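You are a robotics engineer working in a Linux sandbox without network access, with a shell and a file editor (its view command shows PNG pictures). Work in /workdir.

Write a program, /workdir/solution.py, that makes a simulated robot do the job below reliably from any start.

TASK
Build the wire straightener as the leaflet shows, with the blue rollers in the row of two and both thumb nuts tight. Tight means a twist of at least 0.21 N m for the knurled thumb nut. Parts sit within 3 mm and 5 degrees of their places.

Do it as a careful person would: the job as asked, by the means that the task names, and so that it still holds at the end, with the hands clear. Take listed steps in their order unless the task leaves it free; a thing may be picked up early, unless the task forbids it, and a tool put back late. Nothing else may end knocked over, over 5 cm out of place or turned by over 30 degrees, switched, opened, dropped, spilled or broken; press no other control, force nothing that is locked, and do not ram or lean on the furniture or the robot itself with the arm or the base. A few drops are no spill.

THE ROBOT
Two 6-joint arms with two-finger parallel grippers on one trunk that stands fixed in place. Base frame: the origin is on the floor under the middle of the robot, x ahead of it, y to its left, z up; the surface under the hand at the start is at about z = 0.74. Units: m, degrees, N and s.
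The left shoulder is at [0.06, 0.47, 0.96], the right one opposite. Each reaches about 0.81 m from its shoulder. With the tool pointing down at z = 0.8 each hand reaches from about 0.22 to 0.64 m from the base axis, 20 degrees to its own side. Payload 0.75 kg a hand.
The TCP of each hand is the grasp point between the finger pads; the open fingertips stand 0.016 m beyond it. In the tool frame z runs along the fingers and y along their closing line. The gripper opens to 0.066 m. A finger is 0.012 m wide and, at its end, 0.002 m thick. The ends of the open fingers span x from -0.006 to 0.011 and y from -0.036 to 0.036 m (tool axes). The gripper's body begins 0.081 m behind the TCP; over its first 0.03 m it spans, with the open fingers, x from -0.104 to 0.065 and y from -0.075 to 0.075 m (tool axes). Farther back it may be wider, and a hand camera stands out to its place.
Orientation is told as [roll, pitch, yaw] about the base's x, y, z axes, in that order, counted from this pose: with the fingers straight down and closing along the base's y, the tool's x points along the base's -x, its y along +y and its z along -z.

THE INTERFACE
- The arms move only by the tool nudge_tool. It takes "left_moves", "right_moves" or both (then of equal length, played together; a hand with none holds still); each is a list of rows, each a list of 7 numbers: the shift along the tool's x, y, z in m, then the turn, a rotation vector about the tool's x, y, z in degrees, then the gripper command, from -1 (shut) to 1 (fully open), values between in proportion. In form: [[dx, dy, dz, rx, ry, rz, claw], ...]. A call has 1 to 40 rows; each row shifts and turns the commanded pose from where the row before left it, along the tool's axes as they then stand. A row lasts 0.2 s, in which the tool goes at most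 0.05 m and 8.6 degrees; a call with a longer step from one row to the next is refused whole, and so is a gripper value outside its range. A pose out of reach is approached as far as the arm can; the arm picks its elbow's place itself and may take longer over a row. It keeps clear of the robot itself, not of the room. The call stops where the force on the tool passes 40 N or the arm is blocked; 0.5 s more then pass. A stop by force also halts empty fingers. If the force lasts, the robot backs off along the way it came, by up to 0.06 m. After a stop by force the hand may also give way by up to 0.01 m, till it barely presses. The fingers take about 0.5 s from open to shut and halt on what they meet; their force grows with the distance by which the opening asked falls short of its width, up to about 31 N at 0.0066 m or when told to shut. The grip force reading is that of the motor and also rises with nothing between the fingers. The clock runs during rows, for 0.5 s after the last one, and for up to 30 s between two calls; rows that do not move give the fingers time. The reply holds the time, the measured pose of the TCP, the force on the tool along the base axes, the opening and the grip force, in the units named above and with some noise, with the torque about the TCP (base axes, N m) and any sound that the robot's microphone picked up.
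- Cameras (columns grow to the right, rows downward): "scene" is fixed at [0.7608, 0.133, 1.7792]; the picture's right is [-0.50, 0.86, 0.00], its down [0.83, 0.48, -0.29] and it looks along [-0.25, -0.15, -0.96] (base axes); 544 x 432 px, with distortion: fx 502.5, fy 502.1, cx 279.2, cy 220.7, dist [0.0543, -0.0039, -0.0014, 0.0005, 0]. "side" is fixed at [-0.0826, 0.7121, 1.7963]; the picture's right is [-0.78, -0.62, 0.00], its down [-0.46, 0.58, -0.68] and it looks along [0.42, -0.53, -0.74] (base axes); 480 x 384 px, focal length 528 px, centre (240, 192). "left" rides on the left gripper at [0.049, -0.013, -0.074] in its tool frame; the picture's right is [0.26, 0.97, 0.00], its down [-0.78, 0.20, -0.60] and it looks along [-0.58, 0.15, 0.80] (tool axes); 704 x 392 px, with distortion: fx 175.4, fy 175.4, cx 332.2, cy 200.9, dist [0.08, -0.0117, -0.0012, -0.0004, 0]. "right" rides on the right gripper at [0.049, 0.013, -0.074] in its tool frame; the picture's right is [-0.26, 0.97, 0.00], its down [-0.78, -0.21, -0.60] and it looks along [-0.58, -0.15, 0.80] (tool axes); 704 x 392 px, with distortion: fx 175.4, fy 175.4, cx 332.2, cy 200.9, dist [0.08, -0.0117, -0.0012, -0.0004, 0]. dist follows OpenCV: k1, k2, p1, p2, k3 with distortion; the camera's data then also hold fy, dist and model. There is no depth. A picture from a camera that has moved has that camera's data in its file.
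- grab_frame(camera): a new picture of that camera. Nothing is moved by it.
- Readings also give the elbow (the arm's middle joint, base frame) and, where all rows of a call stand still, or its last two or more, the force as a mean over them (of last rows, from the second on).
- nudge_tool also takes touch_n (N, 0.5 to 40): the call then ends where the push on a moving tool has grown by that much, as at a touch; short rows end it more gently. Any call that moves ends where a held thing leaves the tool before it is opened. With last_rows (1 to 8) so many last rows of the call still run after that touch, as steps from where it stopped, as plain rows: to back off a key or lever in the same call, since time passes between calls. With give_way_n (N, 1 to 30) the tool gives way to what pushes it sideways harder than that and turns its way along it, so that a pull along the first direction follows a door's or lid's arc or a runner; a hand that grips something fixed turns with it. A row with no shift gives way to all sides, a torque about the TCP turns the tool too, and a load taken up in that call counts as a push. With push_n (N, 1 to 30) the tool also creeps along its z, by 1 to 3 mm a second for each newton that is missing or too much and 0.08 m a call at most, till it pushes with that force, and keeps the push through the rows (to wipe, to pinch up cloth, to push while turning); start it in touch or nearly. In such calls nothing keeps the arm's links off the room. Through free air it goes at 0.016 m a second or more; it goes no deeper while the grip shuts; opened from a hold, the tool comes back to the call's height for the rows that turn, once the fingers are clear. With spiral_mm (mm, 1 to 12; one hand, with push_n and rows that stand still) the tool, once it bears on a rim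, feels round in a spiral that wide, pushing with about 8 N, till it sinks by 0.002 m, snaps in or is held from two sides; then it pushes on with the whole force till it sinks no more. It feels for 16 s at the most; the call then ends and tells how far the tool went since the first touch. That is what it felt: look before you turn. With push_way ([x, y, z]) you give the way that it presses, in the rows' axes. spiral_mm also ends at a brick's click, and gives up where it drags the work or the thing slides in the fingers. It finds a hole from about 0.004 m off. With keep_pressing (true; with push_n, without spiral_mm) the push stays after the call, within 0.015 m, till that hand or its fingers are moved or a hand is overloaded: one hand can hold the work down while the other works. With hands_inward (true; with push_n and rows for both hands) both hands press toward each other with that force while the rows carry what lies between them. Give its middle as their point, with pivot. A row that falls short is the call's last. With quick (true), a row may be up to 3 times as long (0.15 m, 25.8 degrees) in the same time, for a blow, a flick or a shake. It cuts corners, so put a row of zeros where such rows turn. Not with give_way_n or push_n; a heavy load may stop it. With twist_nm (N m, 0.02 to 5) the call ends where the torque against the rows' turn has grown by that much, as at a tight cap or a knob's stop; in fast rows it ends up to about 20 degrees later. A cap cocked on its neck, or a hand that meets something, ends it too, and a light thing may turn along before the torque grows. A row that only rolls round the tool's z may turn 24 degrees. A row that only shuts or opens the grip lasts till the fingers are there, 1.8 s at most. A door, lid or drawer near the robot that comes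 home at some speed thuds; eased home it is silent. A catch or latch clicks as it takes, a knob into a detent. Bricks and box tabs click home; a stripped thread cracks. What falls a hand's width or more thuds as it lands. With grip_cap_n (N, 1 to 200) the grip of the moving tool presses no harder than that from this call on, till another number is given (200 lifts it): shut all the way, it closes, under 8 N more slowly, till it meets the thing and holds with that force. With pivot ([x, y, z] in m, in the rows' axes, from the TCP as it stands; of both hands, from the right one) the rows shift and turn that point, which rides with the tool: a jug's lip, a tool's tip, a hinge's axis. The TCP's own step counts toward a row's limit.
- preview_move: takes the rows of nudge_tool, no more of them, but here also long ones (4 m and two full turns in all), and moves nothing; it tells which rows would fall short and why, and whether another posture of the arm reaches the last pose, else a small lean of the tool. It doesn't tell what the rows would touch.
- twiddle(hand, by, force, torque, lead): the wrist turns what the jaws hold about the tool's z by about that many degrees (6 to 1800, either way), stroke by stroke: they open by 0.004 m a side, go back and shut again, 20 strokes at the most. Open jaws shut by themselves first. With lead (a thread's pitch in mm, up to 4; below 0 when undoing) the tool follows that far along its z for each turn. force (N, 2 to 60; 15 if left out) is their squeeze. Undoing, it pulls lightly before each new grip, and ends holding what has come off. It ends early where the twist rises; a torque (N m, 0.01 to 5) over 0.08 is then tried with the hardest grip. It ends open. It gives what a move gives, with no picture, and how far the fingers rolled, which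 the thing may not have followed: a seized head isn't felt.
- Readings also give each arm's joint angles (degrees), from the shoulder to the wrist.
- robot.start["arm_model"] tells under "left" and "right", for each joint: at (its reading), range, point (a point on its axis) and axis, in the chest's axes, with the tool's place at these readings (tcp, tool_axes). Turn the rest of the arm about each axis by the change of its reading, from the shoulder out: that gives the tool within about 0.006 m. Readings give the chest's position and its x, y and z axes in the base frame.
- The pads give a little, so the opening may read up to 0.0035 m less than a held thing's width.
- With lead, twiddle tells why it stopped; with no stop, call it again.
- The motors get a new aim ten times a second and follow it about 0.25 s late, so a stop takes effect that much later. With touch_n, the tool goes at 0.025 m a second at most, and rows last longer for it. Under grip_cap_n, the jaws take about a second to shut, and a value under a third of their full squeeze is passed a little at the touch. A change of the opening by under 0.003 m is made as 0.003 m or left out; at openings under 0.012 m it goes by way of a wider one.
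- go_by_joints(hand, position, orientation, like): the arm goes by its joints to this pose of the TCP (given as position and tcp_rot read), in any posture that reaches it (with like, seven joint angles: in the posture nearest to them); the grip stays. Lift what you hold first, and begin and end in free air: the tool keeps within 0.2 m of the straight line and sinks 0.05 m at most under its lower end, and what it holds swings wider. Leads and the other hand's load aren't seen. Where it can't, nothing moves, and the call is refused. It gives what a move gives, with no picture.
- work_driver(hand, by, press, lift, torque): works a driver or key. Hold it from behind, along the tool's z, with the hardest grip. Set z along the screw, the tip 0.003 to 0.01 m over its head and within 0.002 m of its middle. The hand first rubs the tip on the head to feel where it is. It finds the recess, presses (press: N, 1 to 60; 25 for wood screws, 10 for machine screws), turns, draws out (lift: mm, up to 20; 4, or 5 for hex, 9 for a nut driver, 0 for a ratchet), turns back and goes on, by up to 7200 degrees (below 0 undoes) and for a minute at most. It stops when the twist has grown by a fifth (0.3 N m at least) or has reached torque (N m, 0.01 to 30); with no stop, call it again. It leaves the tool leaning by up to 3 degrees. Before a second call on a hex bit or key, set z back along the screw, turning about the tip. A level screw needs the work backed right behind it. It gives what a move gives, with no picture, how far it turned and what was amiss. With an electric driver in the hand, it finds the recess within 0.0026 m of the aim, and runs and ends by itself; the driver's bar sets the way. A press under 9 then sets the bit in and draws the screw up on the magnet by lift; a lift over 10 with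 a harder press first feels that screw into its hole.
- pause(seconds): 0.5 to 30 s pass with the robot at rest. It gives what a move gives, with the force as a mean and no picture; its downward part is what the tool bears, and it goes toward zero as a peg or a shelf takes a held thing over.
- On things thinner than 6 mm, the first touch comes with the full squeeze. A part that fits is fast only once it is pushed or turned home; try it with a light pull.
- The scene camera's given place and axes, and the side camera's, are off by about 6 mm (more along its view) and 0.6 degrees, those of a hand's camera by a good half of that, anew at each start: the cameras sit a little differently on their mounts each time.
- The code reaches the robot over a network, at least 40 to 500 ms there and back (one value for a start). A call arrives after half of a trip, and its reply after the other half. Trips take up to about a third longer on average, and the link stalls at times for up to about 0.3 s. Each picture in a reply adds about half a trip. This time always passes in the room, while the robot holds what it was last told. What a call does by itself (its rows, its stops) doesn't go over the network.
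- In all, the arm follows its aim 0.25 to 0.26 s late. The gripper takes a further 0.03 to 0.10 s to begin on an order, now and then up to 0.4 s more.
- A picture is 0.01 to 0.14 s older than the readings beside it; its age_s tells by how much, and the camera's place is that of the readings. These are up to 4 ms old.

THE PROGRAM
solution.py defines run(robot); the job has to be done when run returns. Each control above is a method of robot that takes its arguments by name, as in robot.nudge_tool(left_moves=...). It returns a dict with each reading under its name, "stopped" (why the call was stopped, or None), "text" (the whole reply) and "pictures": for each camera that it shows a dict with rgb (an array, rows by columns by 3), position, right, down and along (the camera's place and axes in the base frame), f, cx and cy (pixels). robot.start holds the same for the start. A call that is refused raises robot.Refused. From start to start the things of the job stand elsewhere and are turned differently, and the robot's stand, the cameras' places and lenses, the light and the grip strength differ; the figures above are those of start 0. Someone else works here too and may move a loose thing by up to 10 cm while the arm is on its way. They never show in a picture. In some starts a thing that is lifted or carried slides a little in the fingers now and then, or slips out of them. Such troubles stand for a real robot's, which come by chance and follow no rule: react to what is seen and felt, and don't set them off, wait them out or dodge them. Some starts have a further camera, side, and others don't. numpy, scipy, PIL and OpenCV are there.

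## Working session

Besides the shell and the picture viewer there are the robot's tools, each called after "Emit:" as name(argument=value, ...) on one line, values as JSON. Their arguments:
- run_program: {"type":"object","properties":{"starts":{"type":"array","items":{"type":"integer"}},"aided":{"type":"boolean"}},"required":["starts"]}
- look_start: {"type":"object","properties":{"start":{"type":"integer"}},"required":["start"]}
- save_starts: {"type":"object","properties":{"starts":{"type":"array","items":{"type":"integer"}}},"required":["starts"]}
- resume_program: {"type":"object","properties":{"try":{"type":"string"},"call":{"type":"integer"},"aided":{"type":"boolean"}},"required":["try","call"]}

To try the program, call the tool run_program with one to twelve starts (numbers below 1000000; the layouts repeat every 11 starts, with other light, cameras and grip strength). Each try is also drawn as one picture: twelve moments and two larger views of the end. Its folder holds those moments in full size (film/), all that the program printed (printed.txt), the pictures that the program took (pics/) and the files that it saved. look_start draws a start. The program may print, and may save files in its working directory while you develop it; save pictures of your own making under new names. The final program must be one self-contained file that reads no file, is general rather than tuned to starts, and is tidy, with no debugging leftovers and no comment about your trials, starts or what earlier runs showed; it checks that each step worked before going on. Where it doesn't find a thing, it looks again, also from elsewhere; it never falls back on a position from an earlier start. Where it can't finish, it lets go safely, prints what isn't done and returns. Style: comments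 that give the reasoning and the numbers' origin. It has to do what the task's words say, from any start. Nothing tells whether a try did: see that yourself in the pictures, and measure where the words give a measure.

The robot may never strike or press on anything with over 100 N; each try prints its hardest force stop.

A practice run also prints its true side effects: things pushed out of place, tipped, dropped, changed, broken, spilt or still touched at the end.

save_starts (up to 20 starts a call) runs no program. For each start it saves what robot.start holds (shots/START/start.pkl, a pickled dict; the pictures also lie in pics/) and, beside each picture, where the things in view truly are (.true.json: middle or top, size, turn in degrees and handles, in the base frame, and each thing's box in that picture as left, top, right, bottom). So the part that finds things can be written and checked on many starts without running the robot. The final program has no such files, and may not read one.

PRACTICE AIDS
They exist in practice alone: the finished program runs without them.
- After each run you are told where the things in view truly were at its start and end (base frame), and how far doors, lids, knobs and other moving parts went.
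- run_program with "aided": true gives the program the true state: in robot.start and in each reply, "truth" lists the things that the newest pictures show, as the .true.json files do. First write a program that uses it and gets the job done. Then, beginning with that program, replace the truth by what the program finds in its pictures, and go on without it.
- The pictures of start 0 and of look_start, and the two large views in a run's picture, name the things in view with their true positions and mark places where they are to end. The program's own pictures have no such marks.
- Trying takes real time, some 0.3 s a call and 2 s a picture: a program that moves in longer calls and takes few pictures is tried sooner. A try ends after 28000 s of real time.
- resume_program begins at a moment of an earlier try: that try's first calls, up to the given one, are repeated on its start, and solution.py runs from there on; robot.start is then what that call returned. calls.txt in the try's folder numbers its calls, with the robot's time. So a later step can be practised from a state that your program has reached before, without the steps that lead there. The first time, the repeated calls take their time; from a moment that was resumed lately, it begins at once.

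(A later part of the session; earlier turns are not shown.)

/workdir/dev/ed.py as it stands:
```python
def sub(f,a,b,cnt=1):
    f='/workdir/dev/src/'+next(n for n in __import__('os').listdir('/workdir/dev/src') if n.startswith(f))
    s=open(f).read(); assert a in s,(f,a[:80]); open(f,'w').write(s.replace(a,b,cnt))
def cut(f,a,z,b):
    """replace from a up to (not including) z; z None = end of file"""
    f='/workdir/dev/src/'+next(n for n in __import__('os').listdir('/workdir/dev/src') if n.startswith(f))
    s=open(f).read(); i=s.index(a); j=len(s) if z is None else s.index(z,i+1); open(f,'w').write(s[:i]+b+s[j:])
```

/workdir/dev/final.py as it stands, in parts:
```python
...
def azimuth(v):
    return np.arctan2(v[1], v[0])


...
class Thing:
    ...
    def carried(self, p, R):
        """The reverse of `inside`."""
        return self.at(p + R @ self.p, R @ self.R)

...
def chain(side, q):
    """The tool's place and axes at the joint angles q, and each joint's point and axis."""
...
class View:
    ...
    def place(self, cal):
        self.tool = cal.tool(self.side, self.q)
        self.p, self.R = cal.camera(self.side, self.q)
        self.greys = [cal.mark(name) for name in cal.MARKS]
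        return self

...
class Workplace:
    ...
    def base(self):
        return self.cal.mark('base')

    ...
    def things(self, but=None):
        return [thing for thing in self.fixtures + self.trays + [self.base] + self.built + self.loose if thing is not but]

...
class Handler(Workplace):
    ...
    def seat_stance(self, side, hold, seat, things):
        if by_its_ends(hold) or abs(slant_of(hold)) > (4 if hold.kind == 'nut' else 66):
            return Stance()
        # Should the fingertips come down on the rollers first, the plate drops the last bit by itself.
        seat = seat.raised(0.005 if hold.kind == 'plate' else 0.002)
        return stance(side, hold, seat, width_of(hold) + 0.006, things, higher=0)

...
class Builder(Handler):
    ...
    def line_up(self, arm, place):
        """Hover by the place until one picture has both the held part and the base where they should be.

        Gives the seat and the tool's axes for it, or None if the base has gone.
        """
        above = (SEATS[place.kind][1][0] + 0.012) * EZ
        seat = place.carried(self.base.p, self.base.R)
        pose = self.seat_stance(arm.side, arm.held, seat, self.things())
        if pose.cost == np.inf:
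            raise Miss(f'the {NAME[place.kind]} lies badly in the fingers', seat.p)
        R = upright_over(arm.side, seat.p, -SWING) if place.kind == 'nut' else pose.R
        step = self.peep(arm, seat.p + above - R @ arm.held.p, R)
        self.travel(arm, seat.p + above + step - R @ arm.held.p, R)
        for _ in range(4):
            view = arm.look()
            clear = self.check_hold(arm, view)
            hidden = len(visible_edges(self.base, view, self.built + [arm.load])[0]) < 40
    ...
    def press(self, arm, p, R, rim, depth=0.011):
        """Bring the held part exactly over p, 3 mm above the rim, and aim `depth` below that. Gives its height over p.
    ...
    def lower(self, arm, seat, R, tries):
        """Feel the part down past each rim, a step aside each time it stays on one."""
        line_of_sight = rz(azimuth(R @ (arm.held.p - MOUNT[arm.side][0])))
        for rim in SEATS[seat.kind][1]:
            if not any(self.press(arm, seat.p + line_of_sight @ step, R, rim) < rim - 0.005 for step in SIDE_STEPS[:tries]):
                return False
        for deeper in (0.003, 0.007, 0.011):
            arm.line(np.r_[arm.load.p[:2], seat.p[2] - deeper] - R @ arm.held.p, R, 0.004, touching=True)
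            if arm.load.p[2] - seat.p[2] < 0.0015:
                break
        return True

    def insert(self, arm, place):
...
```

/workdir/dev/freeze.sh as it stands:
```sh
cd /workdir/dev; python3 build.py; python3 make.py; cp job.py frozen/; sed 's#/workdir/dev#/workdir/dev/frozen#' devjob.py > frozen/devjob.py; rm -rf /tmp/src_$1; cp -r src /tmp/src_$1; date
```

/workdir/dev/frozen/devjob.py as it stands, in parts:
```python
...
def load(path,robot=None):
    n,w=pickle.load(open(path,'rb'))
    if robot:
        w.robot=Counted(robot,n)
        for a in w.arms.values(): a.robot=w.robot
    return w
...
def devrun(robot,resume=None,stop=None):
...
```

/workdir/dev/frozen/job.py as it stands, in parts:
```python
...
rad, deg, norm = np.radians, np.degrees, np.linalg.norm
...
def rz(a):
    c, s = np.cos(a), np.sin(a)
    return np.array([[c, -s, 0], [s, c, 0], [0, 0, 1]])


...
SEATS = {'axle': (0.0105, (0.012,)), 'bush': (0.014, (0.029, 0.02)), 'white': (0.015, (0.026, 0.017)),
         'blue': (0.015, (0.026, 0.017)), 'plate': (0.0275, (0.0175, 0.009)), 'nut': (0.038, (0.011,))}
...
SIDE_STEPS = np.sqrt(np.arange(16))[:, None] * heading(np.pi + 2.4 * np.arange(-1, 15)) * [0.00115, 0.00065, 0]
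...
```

```bash
cd /workdir; grep -v ' sight \| part \|towing\|== cp' runs/028_start79/notes.txt | cut -c1-150 | head -130
```

```text
674 t1102 plate [360.9 -88.3 796.1] 4.66 1.83
681 t1110 seated plate [ 0.   0.2 16. ] 1.40 0.28 0.84
695 t1122 again plate [360.9 -87.4 795.6] [ 0.   0.9 -0.5] 6.11 0.92 0.97
695 t1122 plan plate [360.9 -88.3 796.1] 4.66 True 0.05 right -0.00 True
697 t1124 again plate [360.7 -87.8 794.8] [-0.1  0.5 -1.3] 5.10 0.89 0.97
702 t1132 gripped 52 [-0.4  0.4 -0.2]
704 t1134 hold 0.88 [-0.3 -0.2  1.1] [ -1.2 -13.2   0.7]
   !! 705 stopped in row 5 (right hand): the held thing left the tool; the commanded pose is now the measured one stopped in row 5 (right hand): the h
705 t1136 MISS the top plate slipped out of the fingers [ 394.  -190.2  844. ]
759 t1203 plate [ 416.8 -157.8  761.8] 0.40 1.84
773 t1214 again nut [ 466.2 -270.5  765. ] [ 4.6 -4.3 -0.4] 0.84 0.94 0.52
773 t1214 again plate [ 416.5 -156.8  762.5] [-0.3  1.   0.7] 1.32 0.91 0.96
773 t1214 plan plate [ 416.8 -157.8  761.8] 0.40 True 1.99 right -0.00 True
775 t1218 again plate [ 416.9 -156.5  763.1] [0.1 1.3 1.3] 1.26 0.88 0.97
778 t1222 gripped 52 [2.1 1.7 3.7]
780 t1225 hold 0.88 [ 1.4 -0.4  1.4] [-0.4 -1.1 -0.5]
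782 t1229 hold 0.91 [ 0.7  0.4 -0.4] [-0.  -0.  -0.3]
784 t1233 aside plate [ 340.3 -318.5  743. ] 0.47 3.48 False
837 t1299 base 0.61 [ 370. -108.  758.] 52
858 t1340 plan plate [ 340.3 -318.5  743. ] 0.00 False 1.76 right -0.00 True
863 t1351 plate [ 341.6 -317.5  753.8] 4.88 1.92
863 t1351 plan plate [ 341.6 -317.5  753.8] 4.88 True 0.19 right -12.00 True
865 t1355 again plate [ 340.9 -316.5  753.8] [-0.7  1.   0. ] 4.45 0.88 0.98
871 t1364 gripped 52 [1.  0.9 1.3]
873 t1368 hold 0.84 [ 0.3 -0.4  0.9] [ 0.1 -0.2  0.3]
873 t1368 hover [ 0.2 -1.6 -2.3] 0.21
879 t1377 peck 17.50 [ 1.   0.7 19.5] [1.  0.1 7.8]
884 t1384 peck 9.00 [ 0.8  0.4 10.9] [1.2 0.1 1.1]
885 t1385 down [1.  0.2 0.4]
889 t1390 seated plate [-0.1 -0.5 -1. ] 1.26 0.91 0.98
889 t1390 plan nut [ 472.9 -326.4  765.4] 0.44 True 1.93 right -0.00 True
891 t1393 again nut [ 475.6 -330.3  767. ] [ 2.7 -3.9  1.7] 0.56 0.91 0.54
895 t1399 gripped 26 [ 0.5 -0.9  0.3]
897 t1406 hold 0.77 [-0.2 -0.3  6.8] [-0.2  1.1  0. ]
897 t1406 hover [ 3.2  2.9 -5.8] 1.47
900 t1412 peck 11.00 [-0.2 -0.1 13.8] [-0.2  0.2  7.2]
901 t1418 started [-0.2 -0.1  6.5] [ 1.5 -0.3 18.2] 11.00 
905 t1423 seated nut [ 0.1 -0.6  8.2] 0.24 0.90 0.84
907 t1428 seated nut [0.4 0.3 7.4] 0.81 0.88 0.74
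916 t1444 stroke {'twist_nm': 0.12} False 278 [ 0.8  0.7 -0.7] [0.3 0.5 0.7] 26 0.07 26
924 t1458 stroke {'twist_nm': 0.12} False 278 [-1.   0.6 -0.5] [1.9 2.5 0.9] 26 0.06 26
931 t1472 stroke {'twist_nm': 0.12} False 278 [ 2.7  1.  -1.1] [-1.1 -1.5  0.8] 26 0.05 26
937 t1484 stroke {'twist_nm': 0.12} False 278 [ 0.7  0.5 -0.1] [0.4 0.9 0.6] 27 0.05 26
943 t1496 stroke {'twist_nm': 0.12} False 278 [-0.2  0.6 -0.7] [1.2 1.6 0.7] 26 0.07 26
953 t1514 stroke {'twist_nm': 0.12} False 278 [-0.6  0.7 -1.5] [1.6 1.8 0.6] 26 0.00 26
963 t1531 stroke {'twist_nm': 0.12} True 218 [1.2 0.7 2.6] [ 0.1 -0.3 -0.1] 26 -0.22 26
973 t1548 stroke {'twist_nm': 0.23} False 28 [0.1 0.6 2. ] [ 1.1 -0.5 -1. ] 27 0.28 26
979 t1558 stroke {'twist_nm': 0.23} True 20 [-0.4  0.4  1.7] [ 0.8 -0.9 -0.2] 27 -0.08 27
985 t1567 stroke {} False 32 [0.2 0.4 1. ] [ 1.1 -0.8 -0.3] 26 0.19 26
995 t1580 stroke {} False 33 [-0.8  0.3  0.1] [ 1.4 -1.4  0.3] 26 0.20 26
1001 t1589 stroke {} False 33 [-0.1  0.3  0.1] [ 0.4 -1.5  0. ] 26 0.22 25
1007 t1597 stroke {} False 33 [-0.5  0.2  1. ] [ 1.4 -1.4  0. ] 27 0.13 27
1011 t1601 seated nut [ 0.3 -0.3  0.6] 0.35 0.83 0.68
1011 t1601 plan nut [ 461.5 -266.2  765.4] 0.74 True 1.84 right -0.00 True
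1013 t1604 again nut [ 466.  -270.3  765.4] [ 4.4 -4.1  0. ] 0.74 0.92 0.62
1016 t1609 gripped 26 [-0.1  0.8  0.4]
1018 t1615 hold 0.74 [-0.6 -0.2  1.5] [ 0.   1.1 -0. ]
1018 t1615 hover [-2.9 -0.6 -7.8] 0.74
1020 t1616 hold 0.74 [-0.1 -0.   0.1] [ 0.1 -0.1 -0. ]
1020 t1616 hover [-0.7  1.4 -3.7] 0.51
1026 t1625 peck 11.00 [-0.7 -0.9 13.9] [-0.8 -0.9  6.7]
1027 t1631 started [ 0.3 -0.1  7.9] [ 0.4 -0.2 13. ] 5.48 
1031 t1636 seated nut [0.1 0.2 9.9] 0.76 0.86 0.71
1033 t1641 seated nut [ 0.3 -0.2  9.5] 0.45 0.90 0.85
1041 t1655 stroke {'twist_nm': 0.12} False 278 [ 1.1  0.5 -0.2] [ 0.4 -0.1  0.3] 26 0.01 26
1047 t1670 stroke {'twist_nm': 0.12} False 278 [-0.2  0.4 -0.3] [1.6 1.  0.6] 26 0.07 26
1054 t1687 stroke {'twist_nm': 0.12} False 278 [ 0.   0.3 -0.5] [1.4 1.4 0.3] 27 0.07 26
1060 t1701 stroke {'twist_nm': 0.12} False 278 [-0.7  0.2  0.4] [1.8 1.6 0.2] 27 0.05 26
1067 t1717 stroke {'twist_nm': 0.12} False 277 [ 0.4  0.2 -0.4] [1.1 1.4 0.7] 26 0.09 25
1077 t1736 stroke {'twist_nm': 0.12} False 278 [-0.2  0.3  0.3] [1.2 1.3 0.2] 26 0.05 26
1087 t1756 stroke {'twist_nm': 0.12} False 278 [0.2 0.4 1.4] [ 1.2  0.4 -0.2] 26 0.06 25
1095 t1773 stroke {'twist_nm': 0.12} True 277 [-0.   0.2 -1.3] [1.4 0.8 0.4] 26 -0.14 25
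1105 t1791 stroke {'twist_nm': 0.23} False 28 [-0.6  0.4 -1.6] [-0.  -1.6  0. ] 26 0.26 25
1111 t1801 stroke {'twist_nm': 0.23} True 19.59 [0.3 0.4 1.3] [ 0.1 -0.4 -0.5] 26 -0.08 25
1117 t1810 stroke {} False 32 [-0.2  0.2 -0.1] [-0.3 -1.8  0.2] 27 0.27 26
1123 t1818 stroke {} False 33 [0.2 0.1 0.7] [ 0.8 -0.6 -0.1] 27 0.20 27
1130 t1828 stroke {} False 32 [-0.6  0.2 -0.4] [ 0.3 -1.7 -0.3] 26 0.15 26
1138 t1839 stroke {} False 32 [0.  0.2 0.1] [-0.2 -1.5 -0.3] 26 0.21 26
1142 t1843 seated nut [-0.1 -0.4  1.4] 0.21 0.83 0.74
1144 t1846 seated nut [-0.  -0.1  0.4] 0.31 0.83 0.68
1151 t1857 stroke {'twist_nm': 0.23} True 11.14 [-1.   0.1 -0.5] [ 0.7 -0.7 -0.1] 26 -0.04 25
1157 t1866 stroke {} False 33 [ 0.5 -0.   1. ] [ 1.1 -0.4 -0.1] 27 0.14 27
1163 t1874 stroke {} False 33 [-0.6 -0.2  1.4] [ 1.6 -0.7 -0.1] 27 0.06 26
1170 t1884 stroke {} False 33 [ 1.2 -0.1 -0.7] [-0.9 -1.2  0.1] 26 0.23 25
1176 t1892 stroke {} False 33 [ 1.6 -0.3  0.9] [ 0.7  0.3 -0.1] 26 0.09 25
1180 t1896 seated nut [ 0.4 -0.5  0.6] 0.51 0.81 0.69
```

View /workdir/runs/028_start79/film.png

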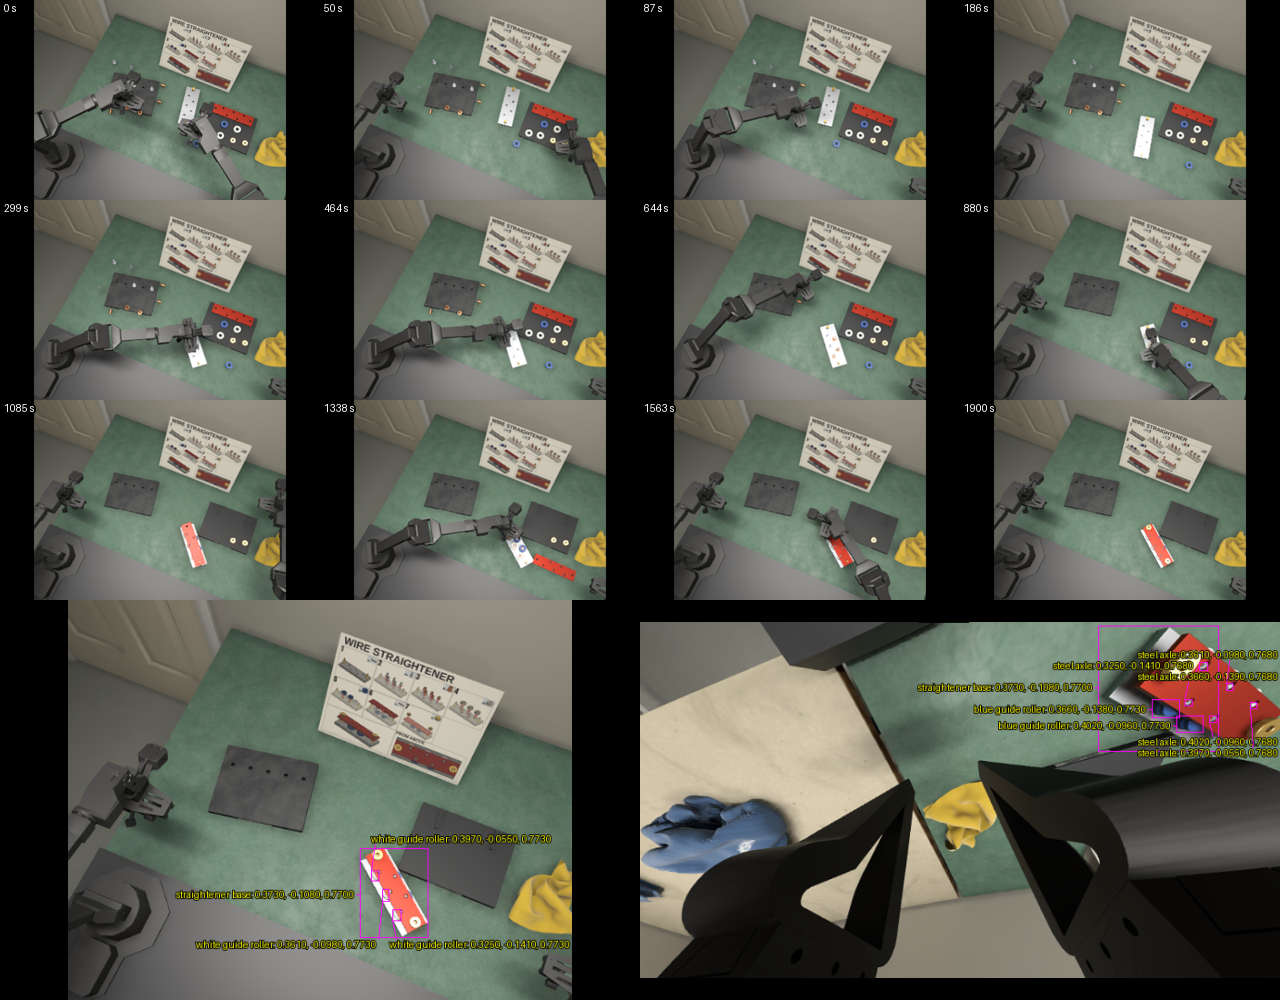

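```bash
cd /workdir/dev; python3 - <<'E'
from ed import *
sub('h',"""        seat = place.carried(self.base.p, self.base.R)
        pose = self.seat_stance(arm.side, arm.held, seat, self.things())
        if pose.cost == np.inf:""","""        seat, load = place.carried(self.base.p, self.base.R), arm.load
        if place.kind == 'plate' and norm(load.p - seat.p) < 0.016 and load.R[:, 0] @ seat.R[:, 0] > 0:
            # It hangs on a stud already and would jam there if it were lifted, so it is only swung round.
            return seat, rz(azimuth(seat.R[:, 0]) - azimuth(load.R[:, 0])) @ arm.pose[1]
        pose = self.seat_stance(arm.side, arm.held, seat, self.things())
        if pose.cost == np.inf:""")
sub('h',"""        for rim in SEATS[seat.kind][1]:
            if not any(self.press(arm, seat.p + line_of_sight @ step, R, rim) < rim - 0.005 for step in SIDE_STEPS[:tries]):
                return False
""","""        for rim in SEATS[seat.kind][1]:
            heights = (self.press(arm, seat.p + line_of_sight @ step, R, rim) for step in SIDE_STEPS[:tries])
            if all(height > rim - 0.005 for height in itertools.chain([arm.load.p[2] - seat.p[2]], heights)):
                return False
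""")
E
sh freeze.sh 029; cat > /workdir/solution.py <<'E'
import sys
sys.path.insert(0,'/workdir/dev/frozen')
from devjob import *
def run(robot):
    robot.start['pictures']={'scene':0,'side':0}
    devrun(robot,resume='/workdir/runs/027_start79/cp620.pkl',stop=16)
E
```

```text
once only: []
undefined: set()
2268 lines; over 130 columns: 8
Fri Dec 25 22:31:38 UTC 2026
```

Emit:
resume_program(try="027_start79", call=620)

```text
start 79: the program ran to its end; ended at 1212 s after 144 calls; force stops 0; side effects: none; picture: runs/029_start79/film.png
truly, at the start (base frame, m): straightener base middle [0.556, 0.005, 0.77], turned 8.0 degrees; steel axle middle [0.633, 0.491, 0.762], turned -171.0 degrees; flanged bronze bush middle [0.417, 0.308, 0.768], turned -58.0 degrees; white guide roller middle [0.454, -0.141, 0.766], turned -62.0 degrees; steel axle middle [0.643, 0.389, 0.762], turned 93.0 degrees; flanged bronze bush middle [0.615, 0.183, 0.749], turned -166.0 degrees; white guide roller middle [0.465, -0.199, 0.766], turned 174.0 degrees; steel axle middle [0.548, 0.326, 0.768], turned -18.0 degrees; flanged bronze bush middle [0.365, 0.383, 0.749], turned -78.0 degrees; white guide roller middle [0.53, -0.268, 0.766], turned 53.0 degrees; steel axle middle [0.463, 0.492, 0.762], turned -84.0 degrees; flanged bronze bush middle [0.418, 0.234, 0.768], turned 157.0 degrees; blue guide roller middle [0.529, -0.198, 0.766], turned -74.0 degrees; steel axle middle [0.565, 0.228, 0.768], turned 139.0 degrees; flanged bronze bush middle [0.518, 0.164, 0.749], turned -175.0 degrees; blue guide roller middle [0.381, -0.102, 0.748], turned -162.0 degrees
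truly, at the end (base frame, m): straightener base middle [0.367, -0.089, 0.77], turned 39.0 degrees; steel axle middle [0.398, -0.083, 0.768], turned 97.0 degrees; white guide roller middle [0.314, -0.112, 0.773], turned 7.0 degrees; steel axle middle [0.355, -0.118, 0.768], turned 56.0 degrees; white guide roller middle [0.4, -0.042, 0.773], turned -102.0 degrees; steel axle middle [0.357, -0.077, 0.768], turned -28.0 degrees; white guide roller middle [0.357, -0.077, 0.773], turned 92.0 degrees; blue guide roller middle [0.398, -0.083, 0.773], turned 10.0 degrees; steel axle middle [0.314, -0.113, 0.768], turned 73.0 degrees; blue guide roller middle [0.355, -0.119, 0.773], turned 71.0 degrees; red top plate middle [0.367, -0.089, 0.787], turned 39.0 degrees; knurled thumb nut middle [0.466, -0.266, 0.765], turned -89.0 degrees; knurled thumb nut middle [0.477, -0.326, 0.765], turned -89.0 degrees; duster middle [0.519, -0.483, 0.755], its own corners [[0.586, -0.553, 0.741], [0.622, -0.476, 0.749], [0.43, -0.44, 0.741], [0.441, -0.577, 0.741]], 29% lying open; black parts board middle [0.502, 0.319, 0.749], turned -80.0 degrees; black parts board middle [0.528, -0.223, 0.752], turned -89.0 degrees
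Not done: fitting 2 x thumb nut.
```

```bash
cd /workdir; grep -v ' part \|towing\|== cp' runs/029_start79/notes.txt | cut -c1-150 | head -70
```

```text
626 t1042 plate [ 485.3 -544.4  776.9] 1.38 0.59
626 t1042 plate [ 485.7 -544.5  776.6] 2.46 0.60
626 t1042 plate [ 472.6 -543.2  778.9] 2.12 0.63
631 t1048 plate [ 472.1 -675.9  772.4] 0.39 0.29
631 t1048 plate [ 477.9 -682.9  771.3] 5.33 0.28
631 t1048 plate [ 431.2 -702.   791.5] 27 0.68
640 t1062 sight left 147 156 3.58 [-0.8 -0.1 -0.5]
642 t1065 sight left 87 95 5.38 [-1.1  0.1 -0.5]
644 t1067 sight left 10.00 10 0.37 [-0.3  0.2 -0.1]
646 t1069 sight left 25 25 2.14 [-0.7  0.3 -0.3]
648 t1071 sight left 80 80 5.04 [-1.1  0.2  0.5]
650 t1073 sight left 152 162 5.03 [-1.   0.7  0.2]
652 t1075 sight left 172 183 1.59 [-0.6 -0.  -0. ]
654 t1078 sight left 83 84 0.61 [-0.3  0.2 -0.2]
656 t1079 sight left 0.00 0 0.00 [0. 0. 0.]
659 t1087 sight right 2.20 14 0.78 [-0.4  0.2 -0.1]
661 t1089 sight right 35 58 0.91 [-0.   0.2  0. ]
663 t1091 sight right 83 127 3.01 [-0.3  0.3 -0.7]
665 t1093 sight right 76 175 3.46 [-0.4 -0.1 -0.9]
667 t1095 sight right 60 92 1.28 [ 0.2 -0.  -0.5]
669 t1097 sight right 26 52 3.63 [ 0.8  0.  -0. ]
671 t1099 sight right 34 50 0.92 [0.2 0.  0. ]
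673 t1101 sight right 25 64 0.35 [ 0.1 -0.2 -0.1]
675 t1103 sight right 78 158 1.12 [-0.1  0.3 -0.5]
   !! 682 stopped in row 10 (right hand): the held thing left the tool; the commanded pose is now the measured one stopped in row 10 (right hand): the
685 t1115 plate [ 435.8 -548.3  748.1] 0.92 1.87
692 t1124 sight base 121 152 0.07 [-0.  0. -0.]
692 t1124 sight base 124 154 0.75 [ 0.1 -0.   0.4]
692 t1124 sight base 122 147 0.62 [-0.1 -0.3  0.1]
692 t1124 seated plate [-0.8  0.8  1.5] 0.46 0.20 -0.00
699 t1131 sight base 99 127 0.44 [ 0.1  0.2 -0.2]
699 t1131 sight base 93 131 1.37 [ 0.2 -0.   0.5]
699 t1131 sight base 98 126 0.93 [0.4 0.1 0.3]
699 t1131 seated white [-0.1  0.4 -0.5] 2.17 0.66 0.15
706 t1138 sight base 115 149 0.35 [ 0.2 -0.2 -0.1]
706 t1138 sight base 120 155 1.33 [ 0.1 -0.   0.6]
706 t1138 sight base 120 150 1.01 [-0.  -0.   0.5]
706 t1138 seated white [0.3 0.3 0.6] 2.02 0.67 0.25
713 t1145 sight base 119 165 0.87 [-0.1  0.  -0.4]
713 t1145 sight base 132 182 1.22 [ 0.1 -0.3  0.4]
713 t1145 sight base 133 173 1.06 [0.  0.1 0.5]
713 t1145 seated white [0.5 0.9 0.4] 1.86 0.67 0.23
720 t1152 sight base 112 140 0.54 [-0.1 -0.2 -0.2]
720 t1152 sight base 108 141 1.24 [ 0.2 -0.3  0.4]
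720 t1152 sight base 108 135 0.74 [ 0.1 -0.3  0.3]
720 t1152 seated blue [0.  0.2 0.4] 2.03 0.80 0.84
727 t1159 sight base 122 169 0.85 [ 0.1 -0.2  0.1]
727 t1159 sight base 119 164 0.98 [-0.1 -0.1  0.5]
727 t1159 sight base 116 158 0.91 [-0.2 -0.4  0.1]
727 t1159 seated blue [0.5 0.1 0.2] 1.93 0.80 0.84
741 t1172 plan plate [ 435.8 -548.3  748.1] 0.92 True 3.61 right -0.00 True
743 t1176 again plate [ 435.4 -547.7  748.6] [-0.4  0.6  0.6] 1.12 0.91 0.93
746 t1182 gripped 52 [-0.7 -0.6  0.6]
748 t1186 hold 0.85 [-0.3 -0.6  1.9] [-0.2 -0.   0.4]
748 t1186 sight base 69 97 0.57 [-0.3  0.2 -0.1]
748 t1186 hover [-1.8  0.6 -3.6] 0.61
753 t1195 peck 17.50 [ 0.  -0.2 20.2] [0.5 0.  5.1]
758 t1202 peck 9.00 [ 0.6 -0.3 11.1] [ 0.3 -0.1  1. ]
759 t1203 down [0.5 0.2 1.1]
763 t1208 sight base 138 285 2.18 [0.4 0.5 0.4]
763 t1208 seated plate [-0.2 -0.4 -0.9] 1.33 0.89 0.98
```

```bash
cd /workdir; for d in runs/01[5-9]_* runs/02[0-57]_*; do [ -f $d/notes.txt ] && grep -v ' sight \| part \|towing\|== cp' $d/notes.txt | grep -B2 'MISS.*slipped' | cut -c1-110 | sed "s#^#${d#runs/} #"; done | head -70; ls runs | wc -l; ls runs | head -40 | tr '\n' ' '
```

```text
024_start34 1114 t1775 gripped 14.90 [-0.5 -0.   0.7]
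024_start34    !! 1115 stopped in row 10 (left hand): the held thing left the tool; the commanded pose is now the measured
024_start34 1115 t1778 MISS the bush slipped out of the fingers [463.6  47.8 824.5]
024_start38 288 t600 gripped 10.60 [ 4.  -0.4 -1.4]
024_start38    !! 289 stopped in row 13 (left hand): the held thing left the tool; the commanded pose is now the measured 
024_start38 289 t604 MISS the axle slipped out of the fingers [268.1  71.7 832.3]
024_start38 --
024_start38 492 t1013 hold 0.62 [-0.2  0.4 -0.5] [-0.2 -2.2  0.5]
024_start38    !! 493 stopped in row 5 (left hand): the held thing left the tool; the commanded pose is now the measured o
024_start38 493 t1016 MISS the bush slipped out of the fingers [339.8 221.6 763.1]
024_start38 --
024_start38 651 t1320 gripped 52 [-0.  -0.6  1.2]
024_start38    !! 652 stopped in row 5 (right hand): the held thing left the tool; the commanded pose is now the measured 
024_start38 652 t1322 MISS the top plate slipped out of the fingers [ 657.9 -375.7  821.2]
024_start40 273 t582 gripped 10.50 [-2.5  0.4  2.2]
024_start40    !! 274 stopped in row 16 (left hand): the held thing left the tool; the commanded pose is now the measured 
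024_start40 274 t586 MISS the axle slipped out of the fingers [333.7 232.3 828.2]
024_start40 --
024_start40 546 t1118 gripped 52 [-0.1 -1.9 -1. ]
024_start40    !! 547 stopped in row 11 (right hand): the held thing left the tool; the commanded pose is now the measured
024_start40 547 t1122 MISS the top plate slipped out of the fingers [ 449.3 -141.1  817.1]
027_start76 400 t788 gripped 35 [0.8 0.2 0.8]
027_start76    !! 401 stopped in row 6 (right hand): the held thing left the tool; the commanded pose is now the measured 
027_start76 401 t790 MISS the white roller slipped out of the fingers [ 462.2 -255.1  822.2]
027_start76 --
027_start76 723 t1344 gripped 52 [-0.2  1.  -0.3]
027_start76    !! 724 stopped in row 12 (right hand): the held thing left the tool; the commanded pose is now the measured
027_start76 724 t1347 MISS the top plate slipped out of the fingers [ 520.  -231.7  821.2]
027_start79 579 t978 gripped 52 [-0.5  0.9  1. ]
027_start79    !! 580 stopped in row 16 (right hand): the held thing left the tool; the commanded pose is now the measured
027_start79 580 t982 MISS the top plate slipped out of the fingers [ 469.9 -154.1  825.4]
027_start79 --
027_start79 616 t1027 hover [-0.  -1.8 -4.6] 0.54
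027_start79    !! 620 stopped in row 3 (right hand): the held thing left the tool; the commanded pose is now the measured 
027_start79 620 t1033 MISS the top plate slipped out of the fingers [365.  -91.5 806.4]
76
002_start10 003_start0 004_start0 005_start0 006_start0 007_start0 008_start0 008_start1 008_start2 009_start0 010_start0 011_start0 012_start0 014_start0 014_start1 015_start1 015_start10 015_start11 015_start13 015_start26 015_start27 015_start29 015_start3 015_start6 015_start8 015_start9 016_start10 016_start29 017_start11 017_start27 017_start29 017_start8 018_start8 019_start8 020_start8 021_start8 022_start8 023_start8 024_start33 024_start34 
```

```bash
cd /workdir/dev; cat make.py; awk 'length>120' final.py | wc -l; awk 'length>130 {print FILENAME":"FNR": "$0}' final.py; head -60 final.py
```

```text
"""src/*.py without the development hooks -> /workdir/dev/final.py"""
import ast,glob,re,builtins
src=''.join(open(f).read() for f in sorted(glob.glob('/workdir/dev/src/*.py')))
drop=set();tree=ast.parse(src);L=src.split('\n')
for n in ast.walk(tree):
    if isinstance(n,ast.Expr) and isinstance(n.value,ast.Call) and getattr(n.value.func,'attr','')=='note': drop|=set(range(n.lineno-1,n.end_lineno))
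    if isinstance(n,ast.FunctionDef) and n.name=='note': drop|=set(range(n.lineno-1,n.end_lineno+1))
out='\n'.join(l for i,l in enumerate(L) if i not in drop and not l.endswith('# dev'))
open('/workdir/dev/final.py','w').write(out)
tree=ast.parse(out)
words=re.findall(r'[A-Za-z_]\w*',out)
from collections import Counter
C=Counter(words)
defs=[n.name for n in ast.walk(tree) if isinstance(n,(ast.FunctionDef,ast.ClassDef))]+[n.id for n in ast.walk(tree) if isinstance(n,ast.Name) and isinstance(n.ctx,ast.Store)]+[n.attr for n in ast.walk(tree) if isinstance(n,ast.Attribute) and isinstance(n.ctx,ast.Store)]
print('once only:',sorted({d for d in defs if C[d]==1}))
for f in ast.walk(tree):
    if isinstance(f,ast.FunctionDef):
        st={n.id for n in ast.walk(f) if isinstance(n,ast.Name) and isinstance(n.ctx,ast.Store)}|{a.arg for a in f.args.args}
        ld={n.id for n in ast.walk(f) if isinstance(n,ast.Name) and isinstance(n.ctx,ast.Load)}|{n.target.id for n in ast.walk(f) if isinstance(n,ast.AugAssign) and isinstance(n.target,ast.Name)}
        u=st-ld-{'_','self'}
        if u: print('unused in',f.name,u)
known=set(defs)|set(dir(builtins))|{a.arg for n in ast.walk(tree) if isinstance(n,ast.arguments) for a in n.args+n.kwonlyargs+[x for x in (n.vararg,n.kwarg) if x]}|{(a.asname or a.name) for n in ast.walk(tree) if isinstance(n,(ast.Import,ast.ImportFrom)) for a in n.names}|{n.name for n in ast.walk(tree) if isinstance(n,ast.ExceptHandler)}
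print('undefined:',{n.id for n in ast.walk(tree) if isinstance(n,ast.Name)}-known)
print(len(out.split('\n')),'lines; over 130 columns:',sum(len(l)>130 for l in out.split('\n')))
40
final.py:213:     'cover': Shape(boxes=[(.108, .026, SHOULDER_OF_POST, SHOULDER_OF_POST + .006)], step=0.003,      # the plate, in the base's frame
final.py:599:                 on_mat = np.min([ramp(redder + bluer, 0.12, 0.22), ramp(lighter, -0.7, -0.4), 1 - 2 * self.showing(self.greys)], 0)
final.py:744:     if part.kind == 'white' and part.p[2] > DECK and any(other.kind == 'bush' and other.distance(part.p) < 0.025 for other in others):
final.py:939:         self.P = np.diag(np.r_[np.zeros(6), rad([.1, .3, .3, .1, .3, .1, 0, .1, .1, .2, .3, 0]), 0.3 * self.STICKING + rad(.03)] ** 2)
final.py:1252:     return 14 + 2 * by_its_ends(hold) + abs(abs(slant_of(hold)) - 90) / 45 if abs(slant_of(hold)) > 55 or by_its_ends(hold) else np.inf
final.py:1623:             part = part.resting_on(min(self.levels(kind, part.p, 0.02), key=lambda level: abs(level - part.foot))).scored(part.score)
final.py:1714:                 unsafe = (skew_of(hold) / 4) ** 2 + (norm(hold.p - PAD) / 0.02) ** 2 if kind == 'plate' else (skew_of(hold) / 20) ** 2
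final.py:1896:                     total = cost + pose.cost / 2 + reach_cost(side, pose.p + way[-1] - way[0], pose.R) + (max(lever - 0.4, 0) / 0.12) ** 2
"""Builds the wire straightener from its leaflet.

1. Survey. A fixed camera gives the rough places of the base, the plate, the trays and the leaflet.
   Each hand then looks at the base from several sides, which tells where the hand truly is (the
   readings are some millimetres and degrees off), and over its half of the table for the parts.
   Every thing is found by fitting its model's edges and colour to the pictures.
2. The base is towed by a post to where both hands can stand over it.
3. The leaflet's steps: five axles, five bushes, three white and two blue rollers, the red plate and
   the two thumb nuts. A part is looked at again just before the grasp, measured in the fingers in the
   same picture as the base, felt down onto its seat, and counted only once it is seen there. A part
   that lies badly is first stood up on the table.
4. Each nut is run down, has to pass a twist test, and is then turned until the pads slip.

Whatever goes wrong (a part slides, falls or has been moved) leads to a new look and a new plan.
Lengths are in metres and angles in radians, unless a name or comment says degrees.
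"""
import itertools
from collections import namedtuple
from functools import cached_property, lru_cache

import cv2
import numpy as np
from scipy.spatial.transform import Rotation

cv2.setNumThreads(1)
EZ = np.array([0.0, 0.0, 1.0])
rad, deg, norm = np.radians, np.degrees, np.linalg.norm


# ============================================================================ geometry

def rx(a):
    c, s = np.cos(a), np.sin(a)
    return np.array([[1, 0, 0], [0, c, -s], [0, s, c]])


def ry(a):
    c, s = np.cos(a), np.sin(a)
    return np.array([[c, 0, s], [0, 1, 0], [-s, 0, c]])


def rz(a):
    c, s = np.cos(a), np.sin(a)
    return np.array([[c, -s, 0], [s, c, 0], [0, 0, 1]])


def turn(vector):
    return cv2.Rodrigues(np.asarray(vector, float))[0]


def turn_of(R):
    return Rotation.from_matrix(R).as_rotvec()


def unit(v):
    return v / (norm(v, axis=-1, keepdims=True) + 1e-12)


def angle_between(a, b):
    return np.arccos(np.clip(a @ b, -1, 1))
```

```bash
cd /workdir/dev; sed -n 60,330p final.py
```

```text
    return np.arccos(np.clip(a @ b, -1, 1))


def turn_onto(a, b):
    """The shortest turn that takes the direction a to the direction b."""
    return turn(unit(np.cross(a, b)) * angle_between(a, b))


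def heading(a):
    """Level unit vector(s) at the azimuth a."""
    return np.stack([np.cos(a), np.sin(a), np.zeros_like(a)], -1)


def azimuth(v):
    return np.arctan2(v[1], v[0])


def ramp(x, zero, one):
    """0 at `zero`, 1 at `one`, and clipped to -1 ... 1."""
    return np.clip((x - zero) / (one - zero), -1, 1)


def lattice(*axes):
    return np.stack(np.meshgrid(*axes, indexing='ij'), -1)


def surprise(x, covariance):
    """The squared length of x in standard deviations."""
    return x @ np.linalg.solve(covariance, x)


def spread(level, height, tilt, yaw):
    """A covariance of a pose from standard deviations in m and degrees."""
    return np.diag(np.r_[level, level, height, rad([tilt, tilt, yaw])] ** 2)


# ============================================================================ the things

class Shape:
    """A solid of upright cylinders (x, y, foot, top, radius) and boxes (half x, half y, foot, top).

    `holes` (x, y, foot, top, radius) only add their rims to the edges that a camera may see.
    """

    def __init__(self, rounds=(), boxes=(), holes=(), step=0.002, top_only=False):
        self.rounds, self.boxes, self.holes, self.step = rounds, boxes, holes, step
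        rows = []                   # point, tangent, and the side from which it shows (0: any)
        for x, y, foot, top, r in rounds:
            rows += self.rim(x, y, foot, r, 0) + self.rim(x, y, top, r, 0)
        for a, b, foot, top in boxes:
            for z in (top,) if top_only else (foot, top):
                for s in (-1, 1):
                    rows += self.stroke([-a, s * b, z], [a, s * b, z]) + self.stroke([s * a, -b, z], [s * a, b, z])
        self.skin = np.array([row[:3] for row in rows])
        for x, y, foot, top, r in holes:
            rows += self.rim(x, y, foot, r, -1) + self.rim(x, y, top, r, 1)
        self.fixed = np.array(rows)
        self.radius = norm(self.skin, axis=1).max()

    def rim(self, x, y, z, r, side):
        count = max(12, int(2 * np.pi * r / self.step))
        return [np.r_[e * r + [x, y, z], -e[1], e[0], 0, side] for e in heading(np.arange(count) * 2 * np.pi / count)]

    def stroke(self, a, b):
        way = np.subtract(b, a)
        count = max(1, round(norm(way) / self.step))
        return [np.r_[a + way * (k + 0.5) / count, unit(way), 0] for k in range(count)]

    def edges(self, eye):
        """Points and tangents of the edges and outlines that show from `eye` (own frame)."""
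        rows = [self.fixed[self.fixed[:, 6] * (eye[2] - self.fixed[:, 2]) >= 0, :6]]
        for x, y, foot, top, r in self.rounds:
            away = np.hypot(eye[0] - x, eye[1] - y)
            if away > 1.2 * r:
                count = max(1, round((top - foot) / self.step))
                limbs = np.zeros((2, count, 6))
                sides = np.arctan2(eye[1] - y, eye[0] - x) + np.arccos(r / away) * np.array([[-1], [1]])
                limbs[..., :3] = heading(sides) * r + [x, y, 0]
                limbs[..., 2], limbs[..., 5] = foot + (top - foot) * (np.arange(count) + 0.5) / count, 1
                rows.append(limbs.reshape(-1, 6))
        rows = np.concatenate(rows)
        rows = rows[self.depth(eye, rows[:, :3] - eye, shrink=0.0002) > 1]
        return rows[:, :3], rows[:, 3:]

    def depth(self, eye, rays, shrink=0.0):
        """How many ray lengths from `eye` each ray enters the solid; inf for a miss."""
        depths = np.full(rays.shape[:-1], np.inf)
        # Only rays through the ball around the shape can hit it.
        aimed = (rays @ eye) ** 2 >= (eye @ eye - (self.radius + 0.004) ** 2) * np.einsum('...i,...i', rays, rays)
        if not aimed.any():
            return depths
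        dx, dy, dz = rays[aimed].T + 1e-12

        def slab(start, way, low, high):
            a, b = (low + shrink - start) / way, (high - shrink - start) / way
            return np.minimum(a, b), np.maximum(a, b)

        def both(a, b):
            return np.maximum(a[0], b[0]), np.minimum(a[1], b[1])

        spans = []
        if self.boxes:
            a, b, foot, top = np.transpose(self.boxes)[..., None]
            spans.append(both(both(slab(eye[0], dx, -a, a), slab(eye[1], dy, -b, b)), slab(eye[2], dz, foot, top)))
        if self.rounds:
            x, y, foot, top, r = np.transpose(self.rounds)[..., None]
            x, y, flat = x - eye[0], y - eye[1], dx * dx + dy * dy
            middle = (x * dx + y * dy) / flat
            half = np.sqrt(np.maximum(middle ** 2 - (x * x + y * y - (r - shrink) ** 2) / flat, 0))
            spans.append(both((middle - half, middle + half), slab(eye[2], dz, foot, top)))
        enter, leave = np.concatenate(spans, 1)
        depths[aimed] = np.where((enter < leave) & (enter > 0), enter, np.inf).min(0)
        return depths

    def distance(self, X):
        """Distance of the points X (own frame) from the solid, below 0 inside."""
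        nearest, (x, y, z) = np.inf, np.moveaxis(X, -1, 0)
        rounds = ((np.hypot(x - x0, y - y0) - r, np.maximum(foot - z, z - top)) for x0, y0, foot, top, r in self.rounds)
        boxes = ((abs(x) - a, abs(y) - b, np.maximum(foot - z, z - top)) for a, b, foot, top in self.boxes)
        for beyond in map(np.array, itertools.chain(rounds, boxes)):
            nearest = np.minimum(nearest, np.sqrt((np.maximum(beyond, 0) ** 2).sum(0)) + np.minimum(beyond.max(0), 0))
        return nearest


def turned(steps, bore=None):
    """A lathe part about its middle, from (length, diameter) steps in mm, foot first."""
    heights = np.cumsum([0] + [length for length, _ in steps]) / 1000
    heights -= heights[-1] / 2
    rounds = [(0, 0, heights[k], heights[k + 1], d / 2000) for k, (_, d) in enumerate(steps)]
    return Shape(rounds, holes=[(0, 0, heights[0], heights[-1], bore / 2000)] if bore else [])


# All sizes were measured in the hand cameras' pictures and between the fingers. The turned parts'
# edges are chamfered, so they look about 0.3 mm smaller all round than they are.
TABLE = 0.740
DECK = 0.758                        # the top of the two trays, and of the base
HOLES = np.array([(-.056, .015, 0), (0, .015, 0), (.056, .015, 0), (-.028, -.015, 0), (.028, -.015, 0)])
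POSTS = np.array([(-.094, 0, 0), (.094, 0, 0)])
PLATE_ON_BATTENS = 0.7703
SHOULDER_OF_POST, TOP_OF_POST = 0.0245, 0.0415
ROLLER = turned([(5.3, 35.6), (5, 28), (5.3, 35.6)], bore=16)
SHAPES = {
    'axle': turned([(11.8, 10), (3.8, 17.7), (19.8, 12), (8.6, 6.6)]),
    'bush': turned([(2.6, 21.3), (16.6, 15.7)], bore=12.4),
    'white': ROLLER,
    'blue': ROLLER,
    'nut': turned([(5.9, 15.8), (8.7, 27.6)], bore=8.5),
    'plate': Shape(boxes=[(.108, .026, -.003, .003)], step=0.003,
                   holes=[(x, y, -.003, .003, .005) for x, y, _ in np.r_[HOLES, POSTS]]),
    'base': Shape([(x, y, *size) for x, y, _ in POSTS
                   for size in ((0, SHOULDER_OF_POST, .0075), (SHOULDER_OF_POST, TOP_OF_POST, .004))],
                  [(.108, .038, TABLE - DECK, 0)], [(x, y, TABLE - DECK, 0, .006) for x, y, _ in HOLES],
                  step=0.003, top_only=True),
    'cover': Shape(boxes=[(.108, .026, SHOULDER_OF_POST, SHOULDER_OF_POST + .006)], step=0.003,      # the plate, in the base's frame
                   holes=[(x, y, SHOULDER_OF_POST, SHOULDER_OF_POST + .006, .005) for x, y, _ in HOLES]),
    'post': Shape([(0, 0, 0, SHOULDER_OF_POST, .0075), (0, 0, SHOULDER_OF_POST, TOP_OF_POST, .004)]),
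    'tray': Shape(boxes=[(.1, .13, TABLE - DECK, 0)], step=0.006),
    'platform': Shape(boxes=[(.2, .7, -.2, 0)], step=0.1),
    'leaflet': Shape(boxes=[(.002, .21, 0, .3)], step=0.02),
}
NAME = {'axle': 'axle', 'bush': 'bush', 'white': 'white roller', 'blue': 'blue roller', 'plate': 'top plate', 'nut': 'thumb nut'}


class Thing:
    """A shape at a place."""

    def __init__(self, kind, p, R=np.eye(3), shape=None):
        self.kind, self.p, self.R, self.shape = kind, np.array(p, float), R, shape or SHAPES[kind]
        self.score = 1.0                # how well pictures have borne it out
        self.sure = False               # needs no closer look

    def at(self, p, R):
        return Thing(self.kind, p, R, self.shape)

    def nudged(self, x):
        """Shifted by x[:3] and turned about its origin by x[3:], both along the base axes."""
        return self.at(self.p + x[:3], turn(x[3:]) @ self.R)

    def scored(self, score):
        self.score = score
        return self

    def flipped(self):
        return self.at(self.p, self.R @ rx(np.pi))

    def own(self, X):
        return (X - self.p) @ self.R

    def world(self, X):
        return X @ self.R.T + self.p

    def distance(self, X):
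        return self.shape.distance(self.own(X))

    def near(self, X, margin):
        """Which of the points X lie within `margin` of the thing."""
        low, high = self.bounds
        near = ((X > low - margin) & (X < high + margin)).all(-1)
        near[near] = self.distance(X[near]) < margin
        return near

    def depth(self, eye, rays):
        return self.shape.depth(self.own(eye), rays @ self.R)

    def inside(self, p, R):
        """The same thing, told in the frame p, R."""
        return self.at((self.p - p) @ R, R.T @ self.R)

    def carried(self, p, R):
        """The reverse of `inside`."""
        return self.at(p + R @ self.p, R @ self.R)

    @cached_property
    def bounds(self):
        skin = self.world(self.shape.skin)
        return skin.min(0), skin.max(0)

    @property
    def foot(self):
        return self.bounds[0][2]

    def raised(self, height):
        return self.at(self.p + height * EZ, self.R)

    def resting_on(self, level):
        return self.raised(level - self.foot)

    @property
    def upright(self):
        """Standing on one of its ends."""
        return abs(self.R[2, 2]) > 0.997

    @property
    def tilt(self):
        return angle_between(self.R[:, 2], EZ)


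def overlap(a, b):
    """How deep the one thing reaches into the other; below 0, the gap between them."""
    return -b.distance(np.r_[a.world(a.shape.skin), [a.p]]).min()


# ============================================================================ the arms' geometry

# From robot.start["arm_model"]: waist, shoulder, elbow, forearm roll, wrist pitch, wrist roll.
SIGN = {'left': -1, 'right': 1}
SHOULDER = {side: np.array([0.06, -0.47 * s, 0.96]) for side, s in SIGN.items()}
UPPER_ARM, FOREARM, HAND = np.array([0.05955, 0, 0.3]), 0.3, 0.1998
TOOL_DOWN = np.diag([-1.0, 1.0, -1.0])
# The hand cameras' given places and axes in the tool frame.
MOUNT = {'left': (np.array([.04859, -.01267, -.07382]), turn(rad([-31.18, -23.91, 72.37]))),
         'right': (np.array([.04839, .01263, -.07328]), turn(rad([-25.72, -33.26, 100.74])))}


def chain(side, q):
    """The tool's place and axes at the joint angles q, and each joint's point and axis."""
    s, shoulder = SIGN[side], SHOULDER[side]
    R1 = rz(s * q[0])
    R2 = R1 @ ry(q[1])
    R3 = R2 @ ry(q[2])
    R4 = R3 @ rz(s * q[3])
    R5 = R4 @ ry(q[4])
    R6 = R5 @ rz(s * q[5])
    elbow = shoulder + R2 @ UPPER_ARM
    wrist = elbow + R3[:, 2] * FOREARM
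    points = np.array([shoulder, shoulder, elbow, elbow, wrist, wrist])
    axes = np.array([EZ * s, R1[:, 1], R2[:, 1], R3[:, 2] * s, R4[:, 1], R5[:, 2] * s])
    return wrist + R6[:, 2] * HAND, R6, points, axes


def joints_for(side, p, R):
```

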